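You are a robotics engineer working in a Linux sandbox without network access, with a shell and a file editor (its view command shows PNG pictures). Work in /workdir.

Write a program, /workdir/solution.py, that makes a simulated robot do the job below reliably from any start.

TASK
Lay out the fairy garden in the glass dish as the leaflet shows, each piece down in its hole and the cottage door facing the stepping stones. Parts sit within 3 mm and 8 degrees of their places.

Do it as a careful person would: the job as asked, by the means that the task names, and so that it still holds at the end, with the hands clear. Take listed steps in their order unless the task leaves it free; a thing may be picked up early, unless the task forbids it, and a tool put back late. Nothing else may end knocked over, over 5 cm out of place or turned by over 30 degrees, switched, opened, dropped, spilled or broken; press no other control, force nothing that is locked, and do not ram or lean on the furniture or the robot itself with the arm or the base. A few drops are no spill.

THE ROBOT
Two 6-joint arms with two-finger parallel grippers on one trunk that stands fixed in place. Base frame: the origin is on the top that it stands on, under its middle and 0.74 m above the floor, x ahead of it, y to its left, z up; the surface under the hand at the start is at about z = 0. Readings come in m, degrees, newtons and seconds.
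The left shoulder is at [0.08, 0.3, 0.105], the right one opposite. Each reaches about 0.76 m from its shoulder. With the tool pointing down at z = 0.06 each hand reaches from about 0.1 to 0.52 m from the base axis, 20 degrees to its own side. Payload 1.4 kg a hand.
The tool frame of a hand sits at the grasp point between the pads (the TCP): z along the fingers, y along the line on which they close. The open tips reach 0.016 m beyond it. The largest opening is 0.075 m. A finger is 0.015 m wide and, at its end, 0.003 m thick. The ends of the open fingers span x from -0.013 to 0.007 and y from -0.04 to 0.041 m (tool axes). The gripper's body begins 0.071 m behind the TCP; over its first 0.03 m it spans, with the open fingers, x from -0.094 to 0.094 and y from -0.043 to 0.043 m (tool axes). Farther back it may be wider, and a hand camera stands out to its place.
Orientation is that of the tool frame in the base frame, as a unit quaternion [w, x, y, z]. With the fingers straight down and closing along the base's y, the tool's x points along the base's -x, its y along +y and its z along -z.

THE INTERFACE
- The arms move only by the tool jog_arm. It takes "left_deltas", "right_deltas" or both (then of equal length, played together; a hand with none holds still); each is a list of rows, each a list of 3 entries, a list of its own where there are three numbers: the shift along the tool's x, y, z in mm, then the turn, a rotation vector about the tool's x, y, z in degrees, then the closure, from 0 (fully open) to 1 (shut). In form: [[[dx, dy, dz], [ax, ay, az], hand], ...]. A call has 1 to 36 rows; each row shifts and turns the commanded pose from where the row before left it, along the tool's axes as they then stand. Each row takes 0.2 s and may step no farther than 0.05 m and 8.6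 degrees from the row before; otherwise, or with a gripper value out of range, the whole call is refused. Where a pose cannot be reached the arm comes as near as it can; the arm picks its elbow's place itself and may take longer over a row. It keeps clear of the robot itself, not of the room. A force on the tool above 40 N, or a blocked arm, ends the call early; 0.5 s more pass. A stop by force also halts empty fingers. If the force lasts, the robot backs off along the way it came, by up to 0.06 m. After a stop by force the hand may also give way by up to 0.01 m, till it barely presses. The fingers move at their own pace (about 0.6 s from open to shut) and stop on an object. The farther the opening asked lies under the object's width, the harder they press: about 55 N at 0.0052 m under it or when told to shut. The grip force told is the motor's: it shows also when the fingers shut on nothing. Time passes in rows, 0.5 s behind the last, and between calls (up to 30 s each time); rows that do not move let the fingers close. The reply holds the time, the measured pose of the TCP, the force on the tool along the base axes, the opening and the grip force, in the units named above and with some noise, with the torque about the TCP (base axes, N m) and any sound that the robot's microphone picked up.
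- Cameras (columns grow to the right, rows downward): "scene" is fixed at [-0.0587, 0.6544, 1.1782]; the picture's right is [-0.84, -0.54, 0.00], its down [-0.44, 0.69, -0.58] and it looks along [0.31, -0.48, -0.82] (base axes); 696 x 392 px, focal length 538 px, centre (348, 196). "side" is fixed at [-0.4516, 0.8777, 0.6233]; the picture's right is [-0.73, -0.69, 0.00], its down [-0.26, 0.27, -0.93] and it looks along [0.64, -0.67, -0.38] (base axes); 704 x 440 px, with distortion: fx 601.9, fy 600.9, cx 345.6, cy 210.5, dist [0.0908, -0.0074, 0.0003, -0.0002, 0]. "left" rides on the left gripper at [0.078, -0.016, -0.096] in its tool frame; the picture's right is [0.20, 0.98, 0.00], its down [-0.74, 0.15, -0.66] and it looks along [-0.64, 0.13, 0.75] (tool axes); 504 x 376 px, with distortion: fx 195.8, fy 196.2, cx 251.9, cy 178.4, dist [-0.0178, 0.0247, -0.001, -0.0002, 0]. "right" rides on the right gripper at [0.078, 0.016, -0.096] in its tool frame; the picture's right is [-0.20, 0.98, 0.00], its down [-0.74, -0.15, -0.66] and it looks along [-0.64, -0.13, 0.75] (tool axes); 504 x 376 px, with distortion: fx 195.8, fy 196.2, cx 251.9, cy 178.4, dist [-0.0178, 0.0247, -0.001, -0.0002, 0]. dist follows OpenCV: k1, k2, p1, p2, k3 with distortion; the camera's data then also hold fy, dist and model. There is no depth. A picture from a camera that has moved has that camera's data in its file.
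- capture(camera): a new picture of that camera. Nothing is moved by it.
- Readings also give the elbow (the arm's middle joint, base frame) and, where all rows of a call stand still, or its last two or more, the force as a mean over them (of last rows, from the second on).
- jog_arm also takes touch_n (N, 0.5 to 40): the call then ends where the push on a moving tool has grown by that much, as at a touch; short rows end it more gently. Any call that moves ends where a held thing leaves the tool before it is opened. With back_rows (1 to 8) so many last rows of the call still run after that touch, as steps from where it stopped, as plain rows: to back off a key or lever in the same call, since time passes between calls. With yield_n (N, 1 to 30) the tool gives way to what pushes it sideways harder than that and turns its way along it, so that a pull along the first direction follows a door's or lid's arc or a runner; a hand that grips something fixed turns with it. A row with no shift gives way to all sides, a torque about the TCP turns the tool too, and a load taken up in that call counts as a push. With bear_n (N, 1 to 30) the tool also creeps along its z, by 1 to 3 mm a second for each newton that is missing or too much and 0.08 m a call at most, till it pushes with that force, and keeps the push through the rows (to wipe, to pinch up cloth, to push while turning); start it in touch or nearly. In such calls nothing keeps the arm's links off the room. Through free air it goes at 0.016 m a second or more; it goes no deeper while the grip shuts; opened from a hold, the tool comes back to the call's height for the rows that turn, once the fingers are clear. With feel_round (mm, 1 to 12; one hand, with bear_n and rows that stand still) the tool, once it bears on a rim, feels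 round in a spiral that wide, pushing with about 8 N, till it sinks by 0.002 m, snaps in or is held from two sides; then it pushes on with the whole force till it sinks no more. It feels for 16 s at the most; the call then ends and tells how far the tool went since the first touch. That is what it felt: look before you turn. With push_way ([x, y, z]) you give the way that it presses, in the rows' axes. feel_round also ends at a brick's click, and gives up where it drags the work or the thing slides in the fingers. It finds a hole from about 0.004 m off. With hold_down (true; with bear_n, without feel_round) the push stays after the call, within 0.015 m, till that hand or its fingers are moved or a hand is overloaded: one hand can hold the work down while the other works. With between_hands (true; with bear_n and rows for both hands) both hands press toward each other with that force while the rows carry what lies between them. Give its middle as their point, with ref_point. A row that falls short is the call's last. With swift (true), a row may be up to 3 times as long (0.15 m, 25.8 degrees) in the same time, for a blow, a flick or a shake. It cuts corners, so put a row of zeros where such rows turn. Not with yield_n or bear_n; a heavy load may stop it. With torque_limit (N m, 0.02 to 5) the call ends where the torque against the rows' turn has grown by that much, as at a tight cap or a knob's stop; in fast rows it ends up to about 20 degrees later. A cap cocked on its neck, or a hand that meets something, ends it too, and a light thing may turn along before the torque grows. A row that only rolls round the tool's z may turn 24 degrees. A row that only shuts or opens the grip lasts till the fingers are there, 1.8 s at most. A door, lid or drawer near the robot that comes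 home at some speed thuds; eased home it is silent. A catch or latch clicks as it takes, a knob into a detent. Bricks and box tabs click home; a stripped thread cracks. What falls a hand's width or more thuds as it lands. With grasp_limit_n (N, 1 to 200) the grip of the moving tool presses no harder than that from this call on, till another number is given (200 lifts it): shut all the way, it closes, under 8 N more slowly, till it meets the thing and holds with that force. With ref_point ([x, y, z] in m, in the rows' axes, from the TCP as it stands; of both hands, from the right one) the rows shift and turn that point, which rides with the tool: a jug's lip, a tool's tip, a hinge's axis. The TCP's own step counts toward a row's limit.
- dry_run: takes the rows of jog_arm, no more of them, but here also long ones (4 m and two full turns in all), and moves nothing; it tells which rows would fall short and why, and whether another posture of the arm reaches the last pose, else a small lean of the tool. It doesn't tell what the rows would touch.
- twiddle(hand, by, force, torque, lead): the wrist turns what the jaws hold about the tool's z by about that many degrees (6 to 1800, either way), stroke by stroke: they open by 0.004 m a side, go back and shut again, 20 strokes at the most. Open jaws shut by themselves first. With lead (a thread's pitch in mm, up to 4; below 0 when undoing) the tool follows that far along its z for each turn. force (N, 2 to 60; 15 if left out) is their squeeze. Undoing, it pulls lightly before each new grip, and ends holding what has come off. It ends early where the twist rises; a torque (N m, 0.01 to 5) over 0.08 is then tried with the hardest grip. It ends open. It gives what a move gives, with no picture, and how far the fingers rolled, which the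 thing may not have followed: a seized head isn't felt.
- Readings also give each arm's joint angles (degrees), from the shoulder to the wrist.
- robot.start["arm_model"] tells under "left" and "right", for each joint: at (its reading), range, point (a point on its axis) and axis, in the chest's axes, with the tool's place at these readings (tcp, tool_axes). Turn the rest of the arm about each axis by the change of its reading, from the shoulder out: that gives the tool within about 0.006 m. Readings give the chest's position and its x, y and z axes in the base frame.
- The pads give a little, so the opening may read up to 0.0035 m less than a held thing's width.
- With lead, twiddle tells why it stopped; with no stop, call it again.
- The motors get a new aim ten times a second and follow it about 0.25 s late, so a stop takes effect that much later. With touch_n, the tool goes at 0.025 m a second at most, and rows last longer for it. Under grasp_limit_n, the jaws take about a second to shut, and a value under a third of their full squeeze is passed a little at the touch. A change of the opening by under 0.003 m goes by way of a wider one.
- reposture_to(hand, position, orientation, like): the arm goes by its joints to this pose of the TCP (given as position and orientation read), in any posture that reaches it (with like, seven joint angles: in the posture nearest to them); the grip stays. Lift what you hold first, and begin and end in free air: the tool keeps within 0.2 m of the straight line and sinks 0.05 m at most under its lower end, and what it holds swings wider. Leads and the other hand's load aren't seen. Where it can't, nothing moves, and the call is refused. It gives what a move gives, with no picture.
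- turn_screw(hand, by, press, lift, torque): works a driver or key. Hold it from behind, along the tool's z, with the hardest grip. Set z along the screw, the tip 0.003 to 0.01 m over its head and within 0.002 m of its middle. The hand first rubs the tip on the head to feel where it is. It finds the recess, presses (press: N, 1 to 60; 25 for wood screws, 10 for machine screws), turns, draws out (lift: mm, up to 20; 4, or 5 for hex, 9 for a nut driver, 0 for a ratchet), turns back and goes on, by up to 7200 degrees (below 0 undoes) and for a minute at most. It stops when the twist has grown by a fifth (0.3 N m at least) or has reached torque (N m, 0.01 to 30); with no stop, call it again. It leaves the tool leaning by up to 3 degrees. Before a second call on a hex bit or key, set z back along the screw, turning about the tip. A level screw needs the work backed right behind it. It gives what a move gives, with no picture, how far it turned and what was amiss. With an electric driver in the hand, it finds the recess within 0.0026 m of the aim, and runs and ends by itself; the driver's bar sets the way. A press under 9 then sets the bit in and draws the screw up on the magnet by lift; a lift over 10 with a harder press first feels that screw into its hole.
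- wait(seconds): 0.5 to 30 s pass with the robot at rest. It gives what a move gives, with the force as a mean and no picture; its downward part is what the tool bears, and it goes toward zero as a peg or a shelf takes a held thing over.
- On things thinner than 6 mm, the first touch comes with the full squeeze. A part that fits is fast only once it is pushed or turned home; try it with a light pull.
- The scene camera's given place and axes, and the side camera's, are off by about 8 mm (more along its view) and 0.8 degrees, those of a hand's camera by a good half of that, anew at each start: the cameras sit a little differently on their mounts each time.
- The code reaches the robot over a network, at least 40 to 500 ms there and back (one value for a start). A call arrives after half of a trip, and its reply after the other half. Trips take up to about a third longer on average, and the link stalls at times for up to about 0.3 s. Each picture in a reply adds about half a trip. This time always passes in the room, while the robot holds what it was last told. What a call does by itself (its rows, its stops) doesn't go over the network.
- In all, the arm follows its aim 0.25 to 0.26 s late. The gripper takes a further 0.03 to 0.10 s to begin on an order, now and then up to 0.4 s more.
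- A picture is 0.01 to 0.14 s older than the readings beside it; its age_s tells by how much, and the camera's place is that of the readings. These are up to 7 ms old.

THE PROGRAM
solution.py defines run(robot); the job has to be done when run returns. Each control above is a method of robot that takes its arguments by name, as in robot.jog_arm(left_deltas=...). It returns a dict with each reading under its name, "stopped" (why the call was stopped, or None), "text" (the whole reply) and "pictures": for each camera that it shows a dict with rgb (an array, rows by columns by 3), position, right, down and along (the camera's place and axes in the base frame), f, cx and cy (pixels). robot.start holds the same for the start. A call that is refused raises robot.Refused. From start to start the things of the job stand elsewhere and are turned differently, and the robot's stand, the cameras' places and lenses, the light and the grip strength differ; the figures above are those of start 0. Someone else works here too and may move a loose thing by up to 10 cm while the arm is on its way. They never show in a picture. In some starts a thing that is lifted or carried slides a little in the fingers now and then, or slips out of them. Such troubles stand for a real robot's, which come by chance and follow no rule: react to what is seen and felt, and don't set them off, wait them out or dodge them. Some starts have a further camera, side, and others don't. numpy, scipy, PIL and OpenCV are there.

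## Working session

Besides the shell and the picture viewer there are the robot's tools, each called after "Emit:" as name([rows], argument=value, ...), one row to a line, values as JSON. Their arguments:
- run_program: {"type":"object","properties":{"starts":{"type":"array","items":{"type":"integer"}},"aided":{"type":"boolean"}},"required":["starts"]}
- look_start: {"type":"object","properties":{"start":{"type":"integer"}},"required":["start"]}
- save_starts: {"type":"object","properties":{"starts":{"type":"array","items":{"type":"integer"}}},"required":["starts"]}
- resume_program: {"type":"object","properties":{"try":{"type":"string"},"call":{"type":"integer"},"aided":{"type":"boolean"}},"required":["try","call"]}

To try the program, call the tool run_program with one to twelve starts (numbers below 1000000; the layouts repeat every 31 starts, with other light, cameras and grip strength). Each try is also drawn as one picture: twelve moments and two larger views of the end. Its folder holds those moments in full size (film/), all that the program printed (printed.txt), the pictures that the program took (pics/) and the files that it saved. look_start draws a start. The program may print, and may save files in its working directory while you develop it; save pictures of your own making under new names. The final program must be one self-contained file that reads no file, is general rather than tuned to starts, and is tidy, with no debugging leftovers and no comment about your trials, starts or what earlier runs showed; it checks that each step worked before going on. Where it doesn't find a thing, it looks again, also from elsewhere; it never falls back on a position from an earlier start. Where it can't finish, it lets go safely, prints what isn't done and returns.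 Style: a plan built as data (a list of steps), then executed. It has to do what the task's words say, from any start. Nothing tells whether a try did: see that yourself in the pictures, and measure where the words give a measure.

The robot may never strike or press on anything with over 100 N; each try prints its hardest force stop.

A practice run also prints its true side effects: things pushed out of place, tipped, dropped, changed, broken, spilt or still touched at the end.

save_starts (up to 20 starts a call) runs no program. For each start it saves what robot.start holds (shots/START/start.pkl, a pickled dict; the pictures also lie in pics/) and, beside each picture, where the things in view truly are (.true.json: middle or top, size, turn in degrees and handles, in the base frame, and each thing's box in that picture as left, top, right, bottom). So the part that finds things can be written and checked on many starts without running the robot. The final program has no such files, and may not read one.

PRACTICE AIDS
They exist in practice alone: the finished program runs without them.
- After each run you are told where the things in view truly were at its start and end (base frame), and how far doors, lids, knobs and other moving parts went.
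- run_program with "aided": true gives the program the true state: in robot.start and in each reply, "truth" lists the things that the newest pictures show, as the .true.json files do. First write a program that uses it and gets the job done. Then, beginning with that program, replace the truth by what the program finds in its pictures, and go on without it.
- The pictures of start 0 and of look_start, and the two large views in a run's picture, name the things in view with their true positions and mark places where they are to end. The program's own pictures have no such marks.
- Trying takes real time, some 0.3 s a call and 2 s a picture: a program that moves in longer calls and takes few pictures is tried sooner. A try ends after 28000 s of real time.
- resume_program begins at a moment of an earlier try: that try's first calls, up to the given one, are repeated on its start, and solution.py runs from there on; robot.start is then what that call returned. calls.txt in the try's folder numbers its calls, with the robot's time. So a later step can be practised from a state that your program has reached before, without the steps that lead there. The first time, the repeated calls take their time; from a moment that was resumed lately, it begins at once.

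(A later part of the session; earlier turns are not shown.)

```bash
cd /workdir; cat src/p3*.py src/p4*.py
```

```text
# ----------------------------------------------------------------------------- pictures

DIRECTIONS = 8
Outline = namedtuple("Outline", "point pixel normal weight side")
Patches = namedtuple("Patches", "point weight paint")
Fit = namedtuple("Fit", "score evidence pose information pull shown")


class Picture:
    """One picture, with the means to compare a posed shape with it."""

    def __init__(self, data, camera, joints=None, fingers=None):
        self.rgb = np.ascontiguousarray(data["rgb"], np.uint8)
        self.size = np.array(self.rgb.shape[1::-1])
        self.focal = np.array([data["f"], data.get("fy", data["f"])])
        self.middle = np.array([data["cx"], data["cy"]])
        self.distortion = np.array(data.get("dist", np.zeros(5)), float)
        self.camera, self.joints, self.fingers = camera, joints, fingers
        self.refresh()

    def refresh(self):
        """Take the camera's pose from the newest calibration."""
        self.blockers = []
        if self.joints is not None:
            self.camera.parent.assume(self.joints)
            self.blockers = [(self.fingers, self.camera.parent.pose)]
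        self.pose = self.camera.pose
        self.eye = origin(self.pose)

    def project(self, points):
        local = (points - self.eye) @ self.pose[:3, :3]
        depth = np.maximum(local[..., Z], 1e-4)
        x, y = np.clip(local[..., X] / depth, -2, 2), np.clip(local[..., Y] / depth, -2, 2)
        k1, k2, p1, p2, k3 = self.distortion
        r = x * x + y * y
        gain = 1 + r * (k1 + r * (k2 + r * k3))
        bent = [x * gain + 2 * p1 * x * y + p2 * (r + 2 * x * x), y * gain + p1 * (r + 2 * y * y) + 2 * p2 * x * y]
        return self.middle + self.focal * np.stack(bent, -1)

    def scale(self, point):
        """Pixels to a metre at a point."""
        return self.focal[0] / length(point - self.eye)

    def sees(self, points, blockers=()):
        pixels = self.project(points)
        seen = ((pixels > 3) & (pixels < self.size - 4)).all(-1)
        for shape, pose in [*self.blockers, *blockers]:
            if not seen.any():
                break
            local = apply(inverse(pose), np.vstack([self.eye, points]))
            eye, local = local[0], local[1:]
            rays = unit(local - eye)
            for solid in shape.solids:
                towards = solid.centre - eye
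                close = seen & (towards @ towards - (rays @ towards) ** 2 < solid.radius ** 2)
                if close.any():
                    seen[close] = ~solid.hides(eye, local[close])
        return seen

    @staticmethod
    def sample(image, pixels):
        pixels = pixels.astype(np.float32)
        if pixels.ndim == 2:
            return cv2.remap(image, pixels[None], None, cv2.INTER_LINEAR)[0]
        return cv2.remap(image, pixels, None, cv2.INTER_LINEAR)

    @cached_property
    def clear(self):
        """1 where the gripper is not in the way."""
        mask = np.ones(self.rgb.shape[:2], np.uint8)
        for shape, pose in self.blockers:
            for solid in shape.solids:
                cv2.fillConvexPoly(mask, cv2.convexHull(self.project(solid.corners).astype(np.int32)), 0)
        return cv2.erode(mask, np.ones((5, 5)))

    @cached_property
    def white(self):
        """The colour of the grey table in this picture."""
        table = grid(np.arange(0, 0.6, 0.01), np.arange(-0.7, 0.8, 0.01), [0])
        table = table[self.sees(table)]
        sources = [self.sample(self.rgb, self.project(table))] if len(table) else []
        for colours in sources + [self.rgb[::4, ::4].reshape(-1, 3)]:
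            high, low = colours.max(1).astype(float), colours.min(1)
            grey = colours[(high > 80) & (low > 0.76 * high) & (high < 250)]
            if len(grey) > 150:
                blueness = grey[:, 2] / grey[:, 0]
                return np.median(grey[blueness >= np.median(blueness)], 0).astype(np.float32)
        return np.full(3, 150, np.float32)

    def paint_maps(self):
        """For each paint, how well each pixel agrees with it (0 to 100)."""
        hue, saturation, value = cv2.split(cv2.cvtColor(self.rgb / self.white, cv2.COLOR_RGB2HSV))
        hue[hue > 300] -= 360
        green = np.ascontiguousarray(self.rgb[..., 1])
        contrast = green / (cv2.medianBlur(green, 61) + np.float32(1))
        maps = []
        for bands in PAINTS.values():
            agreement = np.float32(1)
            for channel, (a, b, c, d) in zip((hue, saturation, value, contrast), bands):
                agreement = np.minimum(agreement, np.minimum((channel - a) / (b - a), (d - channel) / (d - c)))
            maps.append((100 * np.maximum(agreement, 0)).astype(np.int8))
        return maps

    def paint(self, name):
        return self.responses[DIRECTIONS + PAINT_INDEX[name]].view(np.uint8)

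    @cached_property
    def gradients(self):
        """The slopes of each colour along the rows and the columns, in 32nds of a level a pixel."""
        smooth = cv2.GaussianBlur(self.rgb.astype(np.float32), (0, 0), 0.6)
        return [cv2.Scharr(smooth, cv2.CV_32F, *order).astype(np.int16) for order in ((1, 0), (0, 1))]

    @cached_property
    def responses(self):
        """Maps (-100 to 100) of edges in each direction, followed by those of the paints."""
        gx, gy = (cv2.GaussianBlur(gradient / np.float32(32), (0, 0), 0.7) for gradient in self.gradients)
        xx, yy, xy = (np.einsum("ijk,ijk->ij", a, b) for a, b in ((gx, gx), (gy, gy), (gx, gy)))
        gain = 100 / (xx + yy + 30)
        angles = np.arange(DIRECTIONS, dtype=np.float32) * 2 * np.pi / DIRECTIONS
        maps = [((xx - yy) * np.cos(angle) + 2 * xy * np.sin(angle)) * gain for angle in angles]
        maps = np.concatenate([np.array(maps, np.int8), self.paint_maps()])
        maps[:, [0, -1]] = maps[:, :, [0, -1]] = 0
        return maps

    def outline(self, shape, pose, blockers):
        """The edges of a shape that show, and their share of those that face the camera."""
        edges = shape.edges
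        view = apply(inverse(pose), self.eye[None]) - edges.point
        first, second = (view * edges.face).sum(1) > 0, (view * edges.other_face).sum(1) > 0
        edges = subset(edges, np.where(edges.sharp, first | second, first ^ second))
        points = apply(pose, edges.point)
        pixels = self.project(points)
        along = (self.project(points + 0.1 * edges.along @ pose[:3, :3].T) - pixels) * 10
        outline = Outline(points, pixels, unit(along[:, ::-1] * (-1, 1)), length(along) * edges.trust, edges.side)
        seen = self.sees(points, [(shape, pose), *blockers])
        return subset(outline, seen), edges.trust[seen].sum() / max(edges.trust.sum(), 1e-9)

    def patches(self, shape, pose, blockers):
        """The painted spots of a shape that show; small marks count for more than their area."""
        spots = shape.spots
        area = spots.area * (unit(apply(inverse(pose), self.eye[None]) - spots.point) * spots.face).sum(1)
        patches = subset(Patches(apply(pose, spots.point), area, spots.paint), area > 0.2 * spots.area)
        patches = subset(patches, self.sees(patches.point, [(shape, pose), *blockers]))
        weight = patches.weight / np.sqrt(np.bincount(patches.paint, patches.weight)[patches.paint])
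        return patches._replace(weight=weight / max(weight.sum(), 1e-9))

    def lookup(self, channels, pixels):
        columns = np.clip(pixels[..., 0], 0, self.size[0] - 1)
        rows = np.clip(pixels[..., 1], 0, self.size[1] - 1)
        return self.responses.ravel().take((channels * self.size[1] + rows) * self.size[0] + columns)

    def nearest_edges(self, outline, reach):
        """How far along each normal the picture's edge lies, and how clear it is (0 to 1)."""
        steps = np.arange(-reach - 0.5, reach + 0.51, 0.5)
        probes = outline.pixel[:, None] + steps[:, None] * outline.normal[:, None]
        gx, gy = (cv2.remap(image, probes.astype(np.float32), None, cv2.INTER_CUBIC) / 32 for image in self.gradients)
        across = gx * outline.normal[:, None, :1] + gy * outline.normal[:, None, 1:]
        strength = length(across) * (across.sum(-1) * outline.side[:, None] >= 0)
        clarity = (strength ** 2 / ((gx * gx + gy * gy).sum(-1) + 12)) ** 2
        before, here, after = strength[:, :-2], strength[:, 1:-1], strength[:, 2:]
        clarity = clarity[:, 1:-1] * ((here >= before) & (here > after))
        best = (clarity * np.sqrt(here) / (1 + 2 * (steps[1:-1] / reach) ** 2)).argmax(1)
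        before, here, after, clarity = (v[np.arange(len(best)), best] for v in (before, here, after, clarity))
        between = np.clip(0.25 * (before - after) / np.minimum(before - 2 * here + after, -1e-6), -0.5, 0.5)
        return steps[best + 1] + between, clarity

    def scan(self, shape, pose, doubt, blockers):
        """Coarse search round a pose, as wide as its covariance: (merit, pose) pairs, best first."""
        outline, patches = self.outline(shape, pose, blockers)[0], self.patches(shape, pose, blockers)
        if len(outline.point) < 6 or len(patches.point) < 2:
            return []
        outline = subset(outline, np.searchsorted(np.cumsum(outline.weight), np.arange(0.5, 70) / 70 * outline.weight.sum()))
        patches = subset(patches, np.searchsorted(np.cumsum(patches.weight), np.arange(0.5, 35) / 35))
        direction = np.arctan2(outline.normal[:, 1], outline.normal[:, 0]) * DIRECTIONS / np.pi
        channels = np.r_[direction.round().astype(int) % DIRECTIONS, patches.paint + DIRECTIONS].astype(np.int32)
        points = apply(inverse(pose), np.vstack([outline.point, patches.point]))
        values, vectors = np.linalg.eigh(doubt)
        root = vectors * np.sqrt(np.maximum(values, 0))

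        # Split the doubt into what slides the shape across the picture and what deforms it.
        pixels = self.project(apply(pose, points))
        motion = (self.project(apply(nudged(pose, 0.01 * root.T), points)) - pixels) / 0.01
        slide = motion.mean(1)
        unslide = np.linalg.solve(slide.T @ slide + 0.3 * np.eye(2), slide.T)
        draws = np.random.default_rng(0).normal(size=(60, 6))
        draws -= draws @ slide @ unslide
        deformation = np.sqrt(np.square(np.tensordot(draws, motion, 1)).sum(-1).mean())
        draws = np.vstack([np.zeros(6), draws[:int(8 * deformation ** 2)]])
        reach = np.minimum(3 * length(slide.T) + 1, 70)
        stride = 1 if reach.max() < 7 else 2 if reach.max() < 30 else 3
        slides = grid(*(np.arange(-(r // stride), r // stride + 1) * stride for r in reach)).astype(np.int32)
        cost = np.square(slides @ unslide).sum(1)
        slides, cost = slides[cost < 12], cost[cost < 12]
        found = []
        for draw, pixels in zip(draws, self.project(apply(nudged(pose, draws @ root.T), points))):
            merit = self.lookup(channels, pixels.round().astype(np.int32) + slides[:, None]).mean(1) / 100 - 0.004 * cost
            best = merit.argmax()
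            found.append((merit[best], root @ (draw + slides[best] @ unslide)))
        found.sort(key=lambda pair: -pair[0])
        return [(merit, nudged(pose, step)) for merit, step in found[:3]]

    def refine(self, shape, start, pose, doubt, blockers, reaches=(4, 3, 2, 2, 1.5)):
        """Pull a shape from `start` onto the picture's edges, with (pose, doubt) as the prior."""
        step = change(pose, start)
        for reach in reaches:
            current = nudged(pose, step)
            outline, shown = self.outline(shape, current, blockers)
            if len(outline.point) < 6:
                return None
            offset, clarity = self.nearest_edges(outline, reach)
            moved = self.project(outline.point + 1e-5 * np.eye(3)[:, None]) - outline.pixel
            slope = (moved * outline.normal).sum(-1).T / 1e-5
            jacobian = np.c_[np.cross(outline.point - origin(current), slope), slope]
            target = offset + jacobian @ step
            for _ in range(3):
                weight = 2 * outline.weight * clarity / (1 + (offset / (0.3 * reach)) ** 2) ** 1.5
                information, pull = (jacobian.T * weight) @ jacobian, (jacobian.T * weight) @ target
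                step = doubt @ np.linalg.solve(np.eye(6) + information @ doubt, pull)
                offset = target - jacobian @ step
        current = nudged(pose, step)
        edges = np.average(clarity * np.exp(-0.5 * (offset / 0.7) ** 2), weights=outline.weight + 1e-9)
        score = edges * self.painted(shape, current, blockers)
        extent = (outline.weight / self.scale(outline.point)).sum() / shape.radius
        return Fit(score, score * extent ** 0.75, current, information, pull, shown)

    def painted(self, shape, pose, blockers):
        """How well the picture's colours agree with those of a posed shape (0 to 1)."""
        patches = self.patches(shape, pose, blockers)
        pixels = self.project(patches.point).round().astype(int)
        return self.lookup(patches.paint + DIRECTIONS, pixels) @ patches.weight / 100

    def match(self, shape, pose, doubt, blockers=()):
        """The best fit of a shape near a pose, or None if it is out of sight."""
        fits = [self.refine(shape, start, pose, doubt, blockers) for _, start in self.scan(shape, pose, doubt, blockers)]
        return max(filter(None, fits), key=lambda fit: fit.evidence, default=None)
# ---------------------------------------------------------------------------- estimation

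class Belief:
    """An extended Kalman filter over the errors of all frames."""

    def __init__(self):
        self.frames = []
        self.covariance = np.zeros((0, 0))

    def add(self, frame, deviations):
        self.frames.append(frame)
        self.covariance = block_diag(self.covariance, np.diag(np.square(deviations)))
        return slice(len(self.covariance) - len(deviations), len(self.covariance))

    def relation(self, frame, reference=None, at=None):
        """How a frame's pose, seen from a reference, depends on the errors, and its covariance."""
        jacobian = frame.jacobian() - (reference.jacobian() if reference else 0)
        jacobian = adjoint(shift(-(origin(frame.pose) if at is None else at))) @ jacobian
        return jacobian, jacobian @ self.covariance @ jacobian.T

    def correct(self, jacobian, information, pull):
        """Take in a measurement of jacobian @ errors, given in information form."""
        cross = self.covariance @ jacobian.T
        gain = cross @ np.linalg.inv(np.eye(len(pull)) + information @ jacobian @ cross)
        self.covariance -= gain @ information @ cross.T
        self.covariance = (self.covariance + self.covariance.T) / 2
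        errors = gain @ pull
        for frame in self.frames:
            frame.absorb(errors[frame.slots])


class Frame:
    """An uncertain pose within a parent frame, or on the table if it has none."""

    def __init__(self, belief, parent, local, deviations):
        self.belief, self.parent, self.local = belief, parent, local
        self.slots = belief.add(self, deviations)

    @property
    def pose(self):
        return self.parent.pose @ self.local if self.parent else self.local

    def absorb(self, step):
        self.local = nudged(self.local, step)

    def twists(self):
        place = shift(origin(self.local))
        return adjoint(self.parent.pose @ place if self.parent else place)

    def jacobian(self):
        jacobian = self.parent.jacobian() if self.parent else np.zeros((6, len(self.belief.covariance)))
        jacobian[:, self.slots] = self.twists()
        return jacobian

    def loosen(self, deviations, keep=1.0):
        """Add doubt; with keep=0, forget all that was known of this frame's errors."""
        covariance = self.belief.covariance
        covariance[self.slots] *= keep
        covariance[:, self.slots] *= keep
        covariance[self.slots, self.slots] += np.diag(np.square(deviations))


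class Linkage(Frame):
    """An arm's joints, whose errors are an offset and a sag under weight for each."""

    def __init__(self, belief, base):
        self.errors = np.r_[np.zeros(6), 0, 0.08, 0.12, 0.3, 0.6, 0.15] * DEG
        offsets, sags = (0.7, 0.8, 0.8, 2.5, 2.5, 2.5), (0, 0.05, 0.1, 0.3, 0.3, 0.2)
        super().__init__(belief, base, np.eye(4), np.r_[offsets, sags] * DEG)
        self.assume(np.zeros(6))

    def bias(self, joints):
        return self.errors[:6] + self.errors[6:] * gravity_torques(joints)

    def assume(self, joints):
        self.joints, self.torques = joints, gravity_torques(joints)
        self.absorb(0)

    def absorb(self, step):
        self.errors += step
        *self.links, self.local = link_poses(self.joints + self.errors[:6] + self.errors[6:] * self.torques)

    def twists(self):
        base = self.parent.pose
        axes = np.array([adjoint(base @ link)[:, axis] for link, axis in zip(self.links, JOINT_AXES)]).T
        return np.c_[axes, axes * self.torques]


class Tool(Frame):
    """Where a hand truly is. Its own error is the play that the arm's model leaves over."""

    PLAY = spread(0.15, 0.17, 0.65, 0.5)

    def __init__(self, belief, side):
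        self.base = Frame(belief, None, shift(SHOULDER[side]), spread(0.8, 0.4, 8, 4))
        self.linkage = Linkage(belief, self.base)
        palm = Frame(belief, self.linkage, shift((0.9 * MM, 0, -2.7 * MM)), spread(0.15, 0.15, 0.5, 0.8))
        super().__init__(belief, palm, np.eye(4), self.PLAY)

    def assume(self, joints):
        """Set the joint readings. The farther they moved, the less is known of the play."""
        moved = abs(joints - self.linkage.joints).max()
        if moved > 0:
            keep = 0.8 * np.exp(-moved / (25 * DEG)) if moved > 0.12 * DEG else 1
            self.local = nudged(np.eye(4), keep * change(np.eye(4), self.local))
            self.loosen(self.PLAY * np.sqrt(1 - keep ** 2), keep)
            self.linkage.assume(joints)

    def pose_at(self, joints):
        return self.base.pose @ link_poses(joints + self.linkage.bias(joints))[-1] @ self.parent.local @ self.local

    def joints_for(self, pose):
        """The joint readings at which the hand truly has this pose."""
        true = joint_angles(inverse(self.base.pose) @ pose @ inverse(self.parent.local @ self.local))
        return true - self.linkage.bias(true - self.linkage.errors[:6])
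```

```bash
cd /workdir; cat src/p5*.py
```

```text
# ----------------------------------------------------------------------------- the world

CELL = 4 * MM
TABLE = np.stack(np.meshgrid(np.arange(-0.08, 0.72, CELL), np.arange(-0.8, 1.02, CELL), [0], indexing="ij"), -1)[:, :, 0]
IN_REACH = (TABLE[..., X] > -0.03) & (length(abs(TABLE[..., :2]) - SHOULDER["left"][:2]) < 0.72)
# Scores of a fit: under MISSING a thing is not there, from FOUND on it is, and from SURE on beyond doubt.
MISSING, FOUND, SURE = 0.12, 0.25, 0.42
IN_SLOT = spread(0.5, 1.2, 0.8, 0.2)
Verdict = namedtuple("Verdict", "score evidence pose")


class Thing(Frame):
    """A thing on the table. It is `known` while its place is, and has a `seat` once it is set into its hole."""

    def __init__(self, belief, name):
        super().__init__(belief, None, np.eye(4), np.zeros(6))
        self.name, self.kind, self.shape = name, KINDS[name], KINDS[name].shape
        self.known, self.ever_seen, self.seat = False, False, None
        self.false_leads = []

    @property
    def centre(self):
        return self.centre_at(self.pose)

    def centre_at(self, pose):
        return apply(pose, self.shape.centre[None])[0]

    @property
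    def tilt(self):
        return np.arccos(np.clip(self.pose[Z, Z], -1, 1))

    @property
    def held(self):
        return isinstance(self.parent, Tool)

    @property
    def home(self):
        """Whether it stands straight and all the way down in its seat."""
        if not (self.known and self.seat):
            return False
        miss = change(self.seat.local, self.local)
        return (length(miss[:2]) < 6 * DEG and (abs(miss[Z]) < 7 * DEG or not self.kind.yaws)
                and length(miss[3:5]) < 4 * MM and miss[5] < min(0.5 * self.seat.depth, 5 * MM))

    @property
    def freedom(self):
        """How far it may have shifted between two looks, in its parent's axes."""
        spin, lean = bool(self.kind.yaws), 8 / self.shape.rough
        if self.held:
            return np.array([0.4 * lean * DEG, lean * DEG, 3 * DEG * spin, 3 * MM, 0.3 * MM, 4 * MM])
        if self.seat:
            return spread(lean, 3 * spin, 1.5, 3)
        if self.parent:
            return spread(0, 0, 3, 0)
        if self.tilt > 2 * DEG or self.pose[Z, 3] > 0.03:
            return spread(8, 8, 5, 1.5)
        return spread(0, spin * 0.2 / self.shape.radius, 5, 0)

    def gap(self, points):
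        """About how far each point lies outside the thing."""
        local = apply(inverse(self.pose), points)
        return np.min([(local @ solid.planes[:, :3].T + solid.planes[:, 3]).max(1) for solid in self.shape.solids], 0)

    def slack(self, pose):
        """How far a resting pose that was guessed from a mosaic may be off."""
        across = 4 + 40 * self.shape.radius
        if pose[Z, 3] > 0.04:
            return spread(8, 10, across, 4)
        if pose[Z, Z] < 0.99:
            return spread(8, 10, across, 1)
        return spread(0.05, 7 if self.kind.yaws else 0, across, 0.1)

    def misses_at(self, pose):
        """How often it was sought in vain at that pose."""
        return sum(length(self.centre_at(pose) - lead) < 0.015 for lead in self.false_leads)

    def call_in_question(self):
        self.known = False
        self.false_leads.append(self.centre)

    def put(self, pose, deviations, parent=None, seat=None):
        self.parent, self.local, self.seat = parent, pose, seat
        self.known = self.ever_seen = True
        self.loosen(deviations, keep=0)


class World:
    """All that the robot knows of the table, and how it learns more from pictures."""

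    def __init__(self, names):
        self.belief = Belief()
        self.dish, self.holder = Thing(self.belief, "dish"), Thing(self.belief, "holder")
        self.leaflets = [Thing(self.belief, "leaflet") for _ in range(2)]
        self.pieces = [Thing(self.belief, name) for name in sorted(names, key=list(KINDS).index)]
        self.things = [self.dish, self.holder, *self.leaflets, *self.pieces]
        self.clutter = np.zeros(TABLE.shape[:2], bool)

    def others(self, thing):
        return [other for other in self.things if other.known and other is not thing]

    def riders(self, piece):
        """The pieces that sit on a piece, from the bottom up."""
        return [rider for other in self.pieces if other.parent is piece for rider in (other, *self.riders(other))]

    def blockers(self, picture, thing, pose):
        """The things that may hide a thing at that pose."""
        sight = thing.centre_at(pose) - picture.eye
        hiding = []
        for other in self.others(thing):
            offset = other.centre - picture.eye
            aside = offset - sight * np.clip(offset @ sight / (sight @ sight), 0, 1)
            if length(aside) < other.shape.radius + thing.shape.radius:
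                hiding.append((other.shape, other.pose))
        return hiding

    def support(self, points, thing):
        """Height of the surface on which a piece would stand at these points."""
        height = np.zeros(points.shape[:-1])
        for base in (self.holder, self.dish):
            if base.known and thing in self.pieces:
                size = base.shape.corners.max(0)
                height[(abs(apply(inverse(base.pose), points))[..., :2] < size[:2]).all(-1)] = size[Z]
        return height

    def observe(self, picture, thing, still=False, weight=1.0):
        """Look for a thing about where it is believed to be, and learn from it if it shows.

        Unless it is taken to be `still`, a shifted pose competes with the believed one.
        Returns the score of the fit, or None if the thing is out of sight.
        """
        picture.refresh()
        if thing is self.dish:
            thing.shape = dish_shape(frozenset(piece.seat.name for piece in self.pieces if piece.seat))
        jacobian, doubt = self.belief.relation(thing, picture.camera)
        loose = jacobian[:, thing.slots] * thing.freedom
        wide = doubt + loose @ loose.T
        blockers = self.blockers(picture, thing, thing.pose)
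        fit = picture.match(thing.shape, thing.pose, doubt, blockers)
        if fit is None or fit.shown < (0.06 if thing is self.dish else 0.25):
            return None
        if not still and fit.shown > 0.25:
            other = picture.match(thing.shape, thing.pose, wide, blockers)
            fit = other if other and other.evidence > 1.12 * fit.evidence else fit
        if fit.score >= FOUND:
            information, pull = (weight * part for part in tempered(fit, picture, thing.shape))
            shifted = surprise(doubt, information, pull) > surprise(wide, information, pull) + 4
            if shifted and (weight < 1 or not still): log("    shifted", thing.name, surprise(doubt, information, pull) - surprise(wide, information, pull), weight, change(thing.pose, fit.pose) / spread(1, 1, 1, 1))  # DEV
            if shifted and not still:
                thing.loosen(thing.freedom)
            if not shifted or weight == 1:
                self.belief.correct(jacobian, information, pull)
        return fit.score

    def review(self, picture, centre, skip):
        """Take the pieces round a point as landmarks; those that are plainly gone are no longer known."""
        for piece in self.pieces:
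            if piece.known and piece not in skip and length(piece.centre - centre) < 0.13:
                score = self.observe(picture, piece, still=True, weight=0.3)
                if score is not None and score < MISSING and not piece.seat and self.share(picture, piece, piece.pose) > 0.9:
                    log("    gone", piece.name, score, versus(piece))  # DEV
                    piece.known = False

    def check_facing(self, picture, piece):
        """Turn a piece that has a front round in the belief, if its paint shows that it faces the other way."""
        if len(piece.kind.yaws) == 1:
            picture.refresh()
            blockers = self.blockers(picture, piece, piece.pose)
            kept, swapped = (picture.painted(piece.shape, piece.pose @ turn(Z, angle), blockers) for angle in (0, np.pi))
            log("    facing", kept, swapped)  # DEV
            if swapped > kept + 0.08:
                piece.local = piece.local @ turn(Z, np.pi)

    def share(self, picture, thing, pose):
        """How much of a thing at that pose is in a picture's sight."""
        points = apply(pose, thing.shape.spots.point[::3])
        return picture.sees(points, self.blockers(picture, thing, pose)).mean() if picture.sees(points).any() else 0.0

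    def views(self, pictures, thing, pose):
        """The pictures that should show a thing at that pose, the best first."""
        rated = []
        for picture in pictures:
            size = picture.scale(origin(pose))
            share = self.share(picture, thing, pose) if size * thing.shape.radius > 5 and size > 280 else 0
            rated += [(size * share ** 2, picture)] * int(share > 0.35)
        return [picture for _, picture in sorted(rated, key=lambda pair: -pair[0])]

    @staticmethod
    def mosaic(pictures, paint, heights):
        """A map of the table: how much of a paint the pictures show at these heights."""
        points = (TABLE + np.multiply.outer(heights, UP)).astype(np.float32)
        total, weights = 0.0, 0.02
        for picture in pictures:
            pixels = picture.project(points)
            weight = picture.sample(picture.clear, pixels) * np.minimum(picture.scale(points) / 600, 1) ** 3
            total = total + weight * picture.sample(picture.paint(paint), pixels) / 100
            weights = weights + weight
        return (total / weights).astype(np.float32)

    def guesses(self, pictures, thing, rest):
        """Where a mosaic suggests the thing, resting that way: a list of poses for each spot."""
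        paint, height, size = thing.kind.mark
        rest = raised(rest, -apply(rest, thing.shape.corners)[:, Z].min())
        mark = apply(rest, UP[None] * height * MM)[0]
        floor = self.support(TABLE, thing)
        mosaic = self.mosaic(pictures, paint, floor + mark[Z])
        for other in self.others(thing):
            if other.name == "leaflet" or other.kind.mark[0] == paint:
                cv2.fillConvexPoly(mosaic, cv2.convexHull(cell_of(apply(other.pose, other.shape.corners))[:, ::-1].copy()), 0)
        if np.isscalar(size):
            inner, outer = (cv2.GaussianBlur(mosaic, (0, 0), k * size * MM / CELL) for k in (0.55, 1.3))
            merit, facing = inner - outer, 0 * mosaic
            yaws = np.arange(0, 360, 20) if rest[Z, Z] < 0.99 else np.arange(0, 360 / len(thing.kind.yaws), 18) if thing.kind.yaws else [0]
        else:
            angles = np.arange(-90, 90, 5) if len(size) == 2 else np.arange(-20, 21, 4)
            merits = np.array([cv2.filter2D(mosaic, -1, stencil(size, angle), borderType=cv2.BORDER_CONSTANT) for angle in angles])
            merit, facing, yaws = merits.max(0), angles[merits.argmax(0)], [0, 180][:len(size)]
        peaks = np.argwhere((merit == cv2.dilate(merit, np.ones((7, 7)))) & (merit > max(0.03, 0.3 * merit[IN_REACH].max())) & IN_REACH)
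        peaks = sorted(map(tuple, peaks), key=lambda peak: -merit[peak])[:10 if paint == "light" else 4]
        return [shift(TABLE[peak] + floor[peak] * UP) @ turn(Z, (facing[peak] + np.array(yaws)) * DEG)
                @ shift(mark * (-1, -1, 0)) @ rest for peak in peaks]

    def weigh(self, pictures, thing, poses):
        """The best of the poses at one spot, and how well the pictures agree on it."""
        views = self.views(pictures, thing, poses[0])[:4]
        if not views:
            return Verdict(0.0, 0.0, poses[0])
        blockers = [self.blockers(view, thing, poses[0]) for view in views]
        doubts = [self.belief.relation(view.camera, self.dish if self.dish.known else None, origin(poses[0]))[1] for view in views]
        slack = np.diag(thing.slack(poses[0]) ** 2)

        def promise(pose):
            return sum(max([merit for merit, _ in view.scan(thing.shape, pose, doubt + slack, hiding)], default=0)
                       for view, doubt, hiding in list(zip(views, doubts, blockers))[:2])

        results = []
        for pose in sorted(poses, key=promise)[-3:] if len(poses) > 3 else poses:
            scores, left = [], slack
            for view, doubt, hiding in zip(views, doubts, blockers):
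                fit = view.match(thing.shape, pose, doubt + left, hiding)
                scores.append(fit[:2] if fit else (0.0, 0.0))
                if fit and fit.score > FOUND:
                    information, pull = tempered(fit, view, thing.shape)
                    gain = left @ np.linalg.inv(np.eye(6) + information @ (doubt + left))
                    pose, left = nudged(pose, gain @ pull), left - gain @ information @ left
            results.append(Verdict(*np.mean(sorted(scores)[-3:], 0) * (1 - 0.3 / len(views) ** 2), pose))
        return max(results, key=lambda verdict: verdict.evidence)

    def find(self, pictures, thing, least, fallen):
        """Search the pictures for a thing, wherever it may be."""
        rests = [turn(X, x * DEG) @ turn(Y, y * DEG) for x, y in ((0, 0), *(thing.kind.tips if fallen else ()))]
        found = [self.weigh(pictures, thing, poses) for rest in rests for poses in self.guesses(pictures, thing, rest)]
        found = [verdict._replace(score=verdict.score - 0.07 * thing.misses_at(verdict.pose)) for verdict in found]
        found = [verdict for verdict in found if verdict.score >= least
                 and not self.taken(thing, verdict.pose) and self.steady(thing, verdict.pose)]
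        log("find", thing.name, [(round(float(s), 2), round(float(e), 2), *(origin(p) * 1000).round().astype(int).tolist(), int(np.arccos(min(p[2, 2], 1)) / DEG)) for s, e, p in sorted(found, key=lambda r: -r[0])[:4]])  # DEV
        if not found:
            return

        # The spot is the likeliest one near where the thing was; a thing mostly stands upright.
        def likelihood(verdict):
            away = length(thing.centre_at(verdict.pose) - (thing if thing.ever_seen else self.dish).centre)
            return verdict.score - 0.2 * away - 0.05 * (verdict.pose[Z, Z] < 0.9)

        spot = thing.centre_at(max(found, key=likelihood).pose)
        there = [verdict for verdict in found if length(thing.centre_at(verdict.pose) - spot) < 0.03]
        pose = max(there, key=lambda verdict: verdict.evidence * (1.15 if verdict.pose[Z, Z] > 0.999 else 1)).pose
        thing.put(pose, thing.slack(pose))
        self.study(pictures, thing)

    def taken(self, thing, pose):
        """Whether another piece already stands there."""
        centre = thing.centre_at(pose)
        return thing in self.pieces and any(length(other.centre - centre) < 0.5 * (other.shape.radius + thing.shape.radius)
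                                            for other in self.others(thing) if other in self.pieces)

    def steady(self, thing, pose):
        """Whether a thing could rest like that, by itself or leaning on another."""
        corners = apply(pose, thing.shape.corners)
        feet = corners[corners[:, Z] < corners[:, Z].min() + 5 * MM, :2].astype(np.float32)
        centre = thing.centre_at(pose)[:2]
        return (cv2.pointPolygonTest(cv2.convexHull(feet / MM), tuple(centre / MM), True) > -1.5
                or any(other.gap(corners).min() < 5 * MM for other in self.others(thing)))

    def study(self, pictures, thing):
        """Learn a thing's pose from pictures in which it stood still; returns the best score."""
        scores = [self.observe(picture, thing, still=True) for picture in self.views(pictures, thing, thing.pose)[:10]]
        return max(filter(None, scores), default=0)

    def find_fence(self, pictures, fence):
        """Look for a fence in the holder's slots."""
        for slot in HOLDER_SLOTS if self.holder.known else ():
            pose = self.holder.pose @ slot
            if not self.taken(fence, pose) and self.stands_at(pictures, fence, pose, FOUND):
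                fence.put(slot, IN_SLOT, self.holder)
                self.study(pictures, fence)
                return

    def stands_at(self, pictures, thing, pose, least):
        verdict = self.weigh(pictures, thing, [pose])
        log("    stands", thing.name, verdict.score, (origin(verdict.pose) - origin(pose)) / MM)  # DEV
        return verdict.score >= least and length(origin(verdict.pose) - origin(pose)) < 7 * MM

    def take_stock(self, pictures, least):
        """Find all that is not known: where it was, else standing, else fallen over."""
        for fallen in (False, True):
            for thing in self.things:
                if thing.known or fallen and not thing.kind.tips:
                    continue
                for picture in pictures:
                    picture.refresh()
                if thing.seat and self.stands_at(pictures, thing, thing.pose, FOUND):
                    thing.known = True
                    for picture in self.views(pictures, thing, thing.pose)[:3]:
                        self.observe(picture, thing)
                elif thing.name == "fence":
                    self.find_fence(pictures, thing)
                if not thing.known:
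                    top_heavy = "toadstool" in thing.name
                    self.find(pictures, thing, least, fallen or top_heavy or thing.ever_seen)

    def map_clutter(self, pictures):
        """Note the wooden things that are no part of this job."""
        wood = self.mosaic(pictures, "wood", np.full(TABLE.shape[:2], 22 * MM))
        for thing in self.others(None):
            outline = cv2.convexHull(cell_of(apply(thing.pose, thing.shape.corners))[:, ::-1].copy())
            cv2.fillConvexPoly(wood, outline, 0)
            cv2.polylines(wood, [outline], True, 0, 5)
        solid = cv2.morphologyEx((cv2.GaussianBlur(wood, (0, 0), 2) > 0.35).astype(np.uint8), cv2.MORPH_CLOSE, np.ones((9, 9)))
        self.clutter = cv2.morphologyEx(solid, cv2.MORPH_OPEN, np.ones((7, 7))) > 0


def cell_of(points, cell=CELL):
    return ((points[..., :2] - TABLE[0, 0, :2]) / cell).round().astype(np.int32)


@lru_cache(maxsize=None)
def stencil(size, angle):
    """A filter for a rectangle with these half sides, or for the foot of a sheet that wide."""
    reach = np.arange(-60, 61) * CELL
    x, y, _ = apply(turn(Z, -angle * DEG), grid(reach, reach, [0])).T.reshape(3, len(reach), -1) / MM
    if len(size) == 2:
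        outside = np.maximum(abs(x) - size[0], abs(y) - size[1])
    else:
        outside = np.where(x < 60, np.maximum(-x, abs(y) - size[0]), np.inf)
    inner, border = outside < 0, (outside > 0) & (outside < 30)
    return (inner / inner.sum() - border / border.sum()).astype(np.float32)


def tempered(fit, picture, shape):
    """A fit's information, less what blur and the model's own faults take from it."""
    centre = apply(fit.pose, shape.centre[None])[0]
    sight, scale = centre - picture.eye, picture.scale(centre)
    size = shape.radius * scale / shape.rough
    noise = block_diag(np.eye(3) * (0.4 / size) ** 2,
                       np.eye(3) * (0.2 * shape.rough / scale) ** 2 + np.outer(sight, sight) * (0.25 / size) ** 2)
    shrink = np.linalg.inv(np.eye(6) + fit.information @ noise)
    return shrink @ fit.information, shrink @ fit.pull


def surprise(doubt, information, pull):
    """The negative log likelihood of a measurement under a prior, but for a constant."""
    widening = np.eye(6) + information @ doubt
    return 0.5 * (np.linalg.slogdet(widening)[1] - pull @ doubt @ np.linalg.solve(widening, pull))
```

```bash
cd /workdir; cat src/p6*.py
```

```text
# ----------------------------------------------------------------------------- obstacles

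class Terrain:
    """The height of whatever stands on the table, widened by a series of margins."""

    CELL = 2 * MM
    MARGINS = (0, 1, 2, 4, 7, 10, 14)  # in cells
    CLUTTER_HEIGHT = 0.128
    WALL = 0.68

    def __init__(self, world, without=()):
        heights = np.kron(world.clutter * np.float32(self.CLUTTER_HEIGHT), np.ones((2, 2), np.float32))
        x, y = np.indices(heights.shape) * self.CELL + TABLE[0, 0, :2, None, None]
        heights[np.hypot(x - 0.06, abs(y) - 0.3) < 0.045] = 0.1
        heights[np.hypot(x, y) < 0.05] = 0.09
        heights[(np.hypot(x + 0.02, y) < 0.04) | (x > self.WALL)] = 1
        for thing in world.things:
            for solid in thing.shape.solids if thing.ever_seen and not thing.held and thing not in without else ():
                self.stamp(heights, solid, thing.pose, x, y)
        for solid in GLASS_RIM if world.dish.ever_seen else ():
            self.stamp(heights, solid, world.dish.pose, x, y)
        kernels = [cv2.getStructuringElement(form, (3, 3)) for form in (cv2.MORPH_RECT, cv2.MORPH_CROSS)]
        maps = [heights]
        for margin in range(1, self.MARGINS[-1] + 1):
            heights = cv2.dilate(heights, kernels[margin % 2])
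            maps += [heights] * (margin in self.MARGINS)
        self.maps = np.stack(maps, -1)

    def stamp(self, heights, solid, pose, x, y):
        cells = cell_of(apply(pose, solid.corners), self.CELL)
        area = tuple(slice(max(low, 0), max(high + 1, 0)) for low, high in zip(cells.min(0), cells.max(0)))
        a, b, c, d = (solid.planes @ inverse(pose)).T
        c = np.where(abs(c) < 1e-6, 1e-6, c)
        limits = (0.5 * MM - a * x[area][..., None] - b * y[area][..., None] - d) / c
        top, bottom = limits[..., c > 0].min(-1), limits[..., c < 0].max(-1)
        heights[area] = np.where(top > bottom, np.maximum(heights[area], top), heights[area])

    def heights(self, points):
        """The height under each point, for each margin."""
        cells = np.clip(cell_of(points, self.CELL), 0, np.array(self.maps.shape[:2]) - 1)
        return self.maps[cells[..., 0], cells[..., 1]]

    def room(self, points, bulk):
        """How many margins a cloud of points clears; bulky points (1, 2) need wider ones."""
        headroom = np.array([0.5, 4, 9])[bulk] * MM
        free = self.heights(points) < (points[..., Z] - headroom)[..., None]
        return (free.sum(-1) - bulk).min(-1)


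@lru_cache
def gripper_cloud(side, opening):
    """Points on the outside of a gripper and its camera, and the bulk of each."""
    levels = np.r_[16:-12:-4, -14:-67:-10]
    front, back, inner, outer = (np.interp(-levels, -FINGER[:, 0], column) for column in FINGER.T[1:])
    fingers = np.vstack([np.c_[x, sign * (y + opening / 2), levels] for sign in (1, -1)
                         for x in (front + 1, (front + back) / 2, back) for y in (inner, outer)])
    half = max(50, opening / 2 + 26)
    body = grid(np.linspace(-94, 6, 5), np.linspace(-half, half, 6), [-68, -110])
    wrist = np.vstack([ring(radius, z, x=-44, count=10) for radius, z in ((38, -135), (52, -166), (52, -200))])
    camera = grid([35, 62, 94], np.array([0, 32]) * (-1 if side == "left" else 1), [-82, -112])
    points = np.vstack([fingers, body, wrist, camera])
    return points * MM, np.digitize(-points[:, Z], (12, 60))


# ---------------------------------------------------------------------------------- hands

class Setback(Exception):
    """A part of a step did not work; the step may be tried again."""


CAMERA_MOUNT = np.array([[0.20220, -0.73864, -0.64306, 0.0781], [0.97934, 0.15251, 0.13277, -0.016],
                         [0.0, -0.65662, 0.75422, -0.0967], [0, 0, 0, 1]])
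WIDE_OPEN = 75 * MM
# Capsules that the left arm must keep out of: the mast, its foot, and the parked right arm's base, upper arm and forearm.
ROBOT_BODY = [(np.array(start) * MM, np.array(end) * MM, radius * MM) for start, end, radius in (
    ((27, 0, 50), (-134, 0, 450), 20), ((0, 0, 0), (0, 0, 23), 57), ((60, -300, 0), (60, -300, 91), 71),
    ((78, -308, 105), (21, -282, 361), 50), ((0, -272, 420), (222, -376, 481), 50))]


def capsule_gap(clouds, start, end, radius):
    """How far each cloud of points stays outside a capsule."""
    axis, offset = end - start, clouds - start
    part = np.clip((offset * axis).sum(-1) / (axis * axis).sum(-1), 0, 1)
    return length(offset - part[..., None] * axis).min(-1) - radius


def camera_pose(data):
    pose = shift(data["position"])
    pose[:3, :3] = Rotation.from_matrix(np.array([data["right"], data["down"], data["along"]]).T).as_matrix()
    return pose


class Hand:
    """One arm. It tracks the pose it was last told (`aim`) and closes the loop on its readings."""

    ROW_SHIFT, ROW_TURN, ROWS = 40 * MM, 8 * DEG, 36
    # Friction stops a joint short of its aim: by about LEAD, when it comes in from the side of RUN_UP.
    RUN_UP = np.array([1.2, -1.8, -2, 2.4, 2.6, 1.2]) * DEG
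    LEAD = np.array([-0.3, 0.42, 0.45, -0.58, -0.53, -0.33]) * DEG

    def __init__(self, robot, world, side):
        self.robot, self.world, self.side = robot, world, side
        self.mirror = 1 if side == "left" else -1
        self.mount = np.diag([1, self.mirror, 1, 1]) @ CAMERA_MOUNT @ np.diag([self.mirror, 1, 1, 1])
        self.tool = Tool(world.belief, side)
        self.camera = Frame(world.belief, self.tool, self.mount, spread(0.3, 0.3, 3.7, 4.3))
        self.load, self.grip, self.lead = None, 0.0, self.LEAD
        self.trail = []  # the last waypoints by which it came
        self.shunned = []  # poses at which something went wrong
        self.read(robot.start)
        self.aim, self.opening = self.joints, self.width

    @property
    def pose(self):
        self.tool.assume(self.joints)
        return self.tool.pose

    def read(self, reply):
        pose = shift(np.array(reply[self.side + "_position"]) - SHOULDER[self.side])
        pose[:3, :3] = Rotation.from_quat(np.roll(reply[self.side + "_orientation"], -1)).as_matrix()
        self.joints = joint_angles(pose)
        self.width = reply[self.side + "_gripper_width"]
        self.force = np.array(reply[self.side + "_contact_force"])  # DEV
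        self.tool.assume(self.joints)

    def look(self):
        data = self.robot.capture(camera=self.side)["pictures"][self.side]
        self.joints = joint_angles(shift(-SHOULDER[self.side]) @ camera_pose(data) @ inverse(self.mount))
        return Picture(data, self.camera, self.joints, fingers_shape(round(self.width / MM)))

    def see_fingers(self, picture):
        """Learn from the fingers' outline how the camera sits on the hand."""
        picture.refresh()
        jacobian, doubt = self.world.belief.relation(self.tool, self.camera)
        fit = picture.match(picture.fingers, self.tool.pose, doubt)
        if fit and fit.score > 0.45:
            self.world.belief.correct(jacobian, *tempered(fit, picture, picture.fingers))

    # --- commands

    def rows(self, waypoints):
        """Rows that take the joints through the waypoints, and the joints after each row."""
        path = [self.aim]
        for goal in np.clip(waypoints, JOINT_LOW + 0.3 * DEG, JOINT_HIGH - 0.3 * DEG):
            for count in itertools.count(1):
                joints = np.linspace(path[-1], goal, count + 1)
                poses = link_poses(joints)[-1]
                steps = change(poses[:-1], poses[1:])
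                if length(steps[:, 3:]).max() < self.ROW_SHIFT and length(steps[:, :3]).max() < self.ROW_TURN:
                    break
            path += list(joints[1:])
        poses = link_poses(np.array(path))[-1]
        steps = change(np.eye(4), inverse(poses[:-1]) @ poses[1:])
        closure = float(np.clip(1 - self.opening / WIDE_OPEN, 0, 1))
        return [[(step[3:] / MM).tolist(), (step[:3] / DEG).tolist(), closure] for step in steps], path[1:]

    def drive(self, *waypoints):
        if not np.isfinite(waypoints).all():
            raise Setback("a pose is out of reach")
        rows, path = self.rows(waypoints)
        for first in range(0, len(rows), self.ROWS):
            batch = slice(first, first + self.ROWS)
            try:
                reply = self.robot.jog_arm(**{self.side + "_deltas": rows[batch]})
            except self.robot.Refused as refusal:
                raise Setback(f"a move of the {self.side} arm was refused: {refusal}") from refusal
            self.read(reply)
            self.aim = path[batch][-1]
            load = self.load
            if load and self.width < max(0.3 * self.grip, 1.5 * MM):
                self.lose_load()
            if reply["stopped"] or "out of reach" in reply["text"] or abs(self.aim - self.joints).max() > 8 * DEG:
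                log("STOPPED", reply["stopped"], [l for l in reply["text"].splitlines() if "reach" in l], (self.aim - self.joints) / DEG, self.width / MM, origin(self.pose) / MM, self.force)  # DEV
                self.regain()
                if self.load is load:
                    raise self.balk(self.tool.pose_at(path[-1]), f"stopped short ({reply['stopped'] or 'out of reach'})")
            if self.load is not load:
                raise Setback(f"the {load.name} slipped out of the fingers")

    def balk(self, pose, trouble):
        """A setback at a pose, which later plans will avoid."""
        self.shunned.append(pose)
        return Setback(f"the {self.side} hand {trouble}")

    def lose_load(self):
        """Note that the held piece has fallen, to somewhere under the hand."""
        below = origin(self.pose) * (1, 1, 0)
        self.load.put(shift(below + UP * self.world.support(below[None], self.load)), np.zeros(6))
        self.load.known = False
        self.load = None

    def regain(self):
        """After a stop, make the pose that the arm has the pose that it is told."""
        pose = shift(SHOULDER[self.side]) @ link_poses(self.joints)[-1]
        self.aim = self.joints
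        try:
            orientation = np.roll(Rotation.from_matrix(pose[:3, :3]).as_quat(), 1)
            self.read(self.robot.reposture_to(hand=self.side, position=origin(pose).tolist(),
                                              orientation=orientation.tolist()))
        except self.robot.Refused as refusal:
            print(f"The {self.side} arm stays as it stopped: {refusal}")

    def jaws(self, opening):
        if abs(min(opening, WIDE_OPEN) - self.opening) > 0.5 * MM:
            self.opening = min(opening, WIDE_OPEN)
            self.drive(self.aim)

    # --- long moves

    def clearance(self, joints):
        """About how far the arm is, at these joints, from where the robot stops it to keep clear of itself."""
        links = [shift(SHOULDER[self.side]) @ link for link in link_poses(joints)]
        shoulder, elbow, forearm, wrist = (origin(link)[:, None] for link in links[1:5])
        gripper = apply(links[-1], gripper_cloud(self.side, 60)[0][::-2])
        arm = np.concatenate([a + (b - a) * np.linspace(0.15, 1, 6)[:, None]
                              for a, b in itertools.pairwise((shoulder, elbow, forearm, wrist))], 1)
        own = [(SHOULDER[self.side] * (1, 1, 0), SHOULDER[self.side] - 14 * MM * UP, 0.071), (shoulder, elbow, 0.032)]
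        fixed = [(start * (1, self.mirror, 1), end * (1, self.mirror, 1), radius) for start, end, radius in ROBOT_BODY]
        return np.min([capsule_gap(gripper, *capsule) for capsule in own + fixed]
                      + [capsule_gap(arm, *capsule) - 0.04 for capsule in fixed], 0)

    def room(self, joints, terrain, opening=None, laden=True):
        """How many of the terrain's margins the hand clears at these joints; 0 or less if it can't be there."""
        opening = self.width if opening is None else opening
        points, bulk = gripper_cloud(self.side, round(opening / MM))
        if self.load and laden:
            corners = apply(self.load.local, self.load.shape.edges.point[::4])
            points, bulk = np.vstack([points, corners]), np.r_[bulk, np.ones(len(corners), int)]
        room = np.zeros(len(joints), int)
        possible = joint_room(joints) > 2 * DEG
        if possible.any():
            cloud = apply(self.tool.pose_at(joints[possible]), points)
            from_itself = 2 + np.ceil(self.clearance(joints[possible]) / (5 * MM))
            room[possible] = np.minimum(terrain.room(cloud, bulk), from_itself)
        return room

    def stance(self, swing, radius, height, tilt, roll=0, lean=0):
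        """Joints for a pose given round the shoulder, in degrees and metres; outwards is positive."""
        pose = (turn(Z, self.mirror * swing * DEG) @ shift((radius, 0, height - SHOULDER[self.side][Z]))
                @ turn(Y, -tilt * DEG) @ turn(X, lean * DEG) @ turn(Z, self.mirror * roll * DEG) @ turn(Y, np.pi))
        return joint_angles(pose)

    def vantage(self, point, bearing, distance, terrain):
        """Joints from which the camera sees a point past the fingers, from about that side, and their cost."""
        veer, slant, farther, roll = grid((0, -25, 25, -50, 50, -90, 90, -135, 135, 180), (50, 38, 26, 12),
                                          (0, 0.03, 0.06, 0.1, 0.15), np.arange(0, 360, 30)).T
        poses = (shift(point) @ turn(Z, bearing + veer * DEG) @ turn(Y, slant * DEG) @ shift(np.outer(distance + farther, UP))
                 @ turn(Z, roll * DEG) @ turn(Y, 197 * DEG) @ shift(-origin(self.mount)))
        joints = self.tool.joints_for(poses)
        costs = ((veer / 35) ** 2 + ((slant - 38) / 14) ** 2 + farther / 0.03 - 4 * (-1 - poses[:, Z, Z])
                 + 0.3 * abs(joints - self.joints).max(1))
        usable = np.flatnonzero((joint_room(joints) > 5 * DEG) & (joints[:, 2] > 40 * DEG) & (poses[:, Z, 3] > 0.11))
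        usable = usable[np.argsort(costs[usable])[:300]]
        usable = usable[self.room(joints[usable], terrain) >= 5]
        usable = usable[self.room(self.tool.joints_for(raised(poses[usable], -15 * MM)), terrain) >= 4]
        return (costs[usable[0]], joints[usable[0]]) if len(usable) else (np.inf, None)

    def aloft(self, joints, height, radius=None):
        """Joints above a pose, with the hand tipped outwards no more than that height needs."""
        pose = self.tool.pose_at(joints)
        out = (origin(pose) - SHOULDER[self.side]) * (1, 1, 0)
        move = max(height - pose[Z, 3], 0) * UP + (unit(out) * radius - out if radius else 0)
        tips = np.outer(np.arange(0, 70, 4) * DEG, np.cross(unit(out), UP))
        options = self.tool.joints_for(nudged(pose, np.c_[tips, np.tile(move, (len(tips), 1))]))
        options[:, 5] = np.clip(options[:, 5], JOINT_LOW[5] + 4 * DEG, JOINT_HIGH[5] - 4 * DEG)
        return options[np.argmax(joint_room(options) > 3 * DEG)]

    def travel(self, goal, terrain, opening=None):
        """Go to these joints by the lowest way that keeps well clear of everything, and set the jaws on the way."""
        way = self.way_to(goal, terrain, max(opening or 0, self.width))
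        if not way and self.trail:
            trail, self.trail = self.trail, []
            self.drive(*np.repeat(trail[::-1], 2, 0))
            way = self.way_to(goal, terrain, max(opening or 0, self.width))
        if not way:
            raise self.balk(self.tool.pose_at(goal), "finds no free way")
        self.trail = (self.trail + way)[-2 if len(way) > 1 else -4:]
        if opening and len(way) > 1 and self.pose[Z, 3] < 0.11:
            self.drive(way.pop(0))
        self.opening = opening or self.opening
        self.drive(*np.repeat(way, 2, 0))

    def way_to(self, goal, terrain, opening):
        start, end = origin(self.pose), origin(self.tool.pose_at(goal))
        ways = [[goal]] if min(start[Z], end[Z]) > 0.115 or length((end - start)[:2]) < 0.03 else []
        ways += [[self.aloft(self.joints, height, radius), self.aloft(goal, height, radius), goal]
                 for radius in (None, 0.3) for height in (0.105, 0.13, 0.155, 0.18, 0.21, 0.25)]
        rated = []
        for way in ways:
            if np.isfinite(way).all():
                joints = np.vstack([np.linspace(a, b, 2 + int(abs(b - a).max() / (2 * DEG)))
                                    for a, b in itertools.pairwise([self.joints, *way])])
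                places = origin(link_poses(joints)[-1])
                away = np.minimum(length(places - places[0]), length(places - places[-1]))
                sagging = self.tool.joints_for(raised(self.tool.pose_at(joints), -np.minimum(0.3 * away, 14 * MM)))
                sagging = np.clip(sagging, JOINT_LOW + 2.1 * DEG, JOINT_HIGH - 2.1 * DEG)
                lack = np.minimum(2 + away / 0.03, 5).astype(int) - self.room(sagging, terrain, opening)
                rated.append((lack[away > 5 * MM].max(initial=0), len(rated), way))
                if rated[-1][0] <= 0 and self.can_follow(way):
                    return way
        for lack, _, way in sorted(rated):
            if 0 < lack < 4 and self.can_follow(way):
                log("tight way", lack, _)  # DEV
                return way
        return None

    def can_follow(self, way):
        rows = self.rows(way)[0]
        if len(rows) > self.ROWS:
            poses = link_poses(np.vstack([np.linspace(a, b, 11) for a, b in itertools.pairwise([self.aim, *way])]))[-1]
            steps = change(np.eye(4), inverse(poses[:-1]) @ poses[1:])
            rows = [[(step[3:] / MM).tolist(), (step[:3] / DEG).tolist(), rows[0][2]] for step in steps]
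        reply = self.robot.dry_run(**{self.side + "_deltas": rows})
        if f"{self.side} hand would fall short" in reply: log("DRY", reply["text"][:500])  # DEV
        return f"{self.side} hand would fall short" not in reply

    # --- short moves

    def swoop(self, pose, point):
        """Bring a point of the hand down on a pose with all joints in motion, so that each stops at its usual lead."""
        joints = self.tool.joints_for(pose)
        if joint_room(joints) < 0:
            raise self.balk(pose, "does not reach its place")
        places = apply(link_poses(joints + 1e-4 * np.eye(7, 6))[-1], point[None])[:, 0]
        slopes = (places[:6] - places[6]).T / 1e-4
        run_up = self.RUN_UP + np.linalg.pinv(slopes) @ (18 * MM * UP - slopes @ self.RUN_UP)
        way = joints + self.lead + np.outer((1, 1, 0.66, 0.33, 0), run_up)
        if self.clearance(way).min() < 30 * MM and not self.can_follow(way):
            raise self.balk(pose, "would come too near the robot")
        self.drive(*way)
        self.lead = (self.lead + np.clip(self.aim - self.joints, self.LEAD - 0.8 * DEG, self.LEAD + 0.8 * DEG)) / 2

    def hover(self, pose, point, tolerance):
        """Swoop until a point of the hand is plumb with its place at that pose."""
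        for attempt in range(7):
            self.swoop(pose, point)
            miss = (apply(pose, point[None]) - apply(self.pose, point[None]))[0]
            if length(miss[:2]) < tolerance * (1 + 0.1 * attempt):
                break
        log("   hover", attempt, miss / MM, change(self.pose, pose)[:3] / DEG)  # DEV
        if length(miss[:2]) > 5 * MM:
            raise self.balk(pose, "does not get to its place")

    def rise(self, height):
        """Aim straight up by that much, or down if it is negative."""
        steps = np.linspace(0, height, 2 + int(abs(height) / (8 * MM)))
        joints = self.tool.joints_for(raised(self.tool.pose_at(self.aim), steps))
        joints = joints[np.isfinite(joints).all(1)]
        if len(joints) < 2:
            raise Setback("a pose is out of reach")
        self.drive(*(self.aim + joints[1:] - joints[0]))

    def sink(self, level, push):
        """Go down to that level, or until the aim is `push` lower than the hand gets; returns that lag."""
        lag = 0.0
        for _ in range(15):
            start = self.pose[Z, 3]
            if start < level + 0.8 * MM or lag > push - 0.5 * MM:
                break
            step = np.clip(0.8 * (start - level), 1.5 * MM, push + 2 * MM - lag)
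            self.rise(-step)
            lag = max(lag + step - start + self.pose[Z, 3], 0)
        return lag

    def relax(self):
        """Stop pushing, without moving."""
        self.drive(self.joints + np.clip(self.aim - self.joints, -0.3 * DEG, 0.3 * DEG))
```

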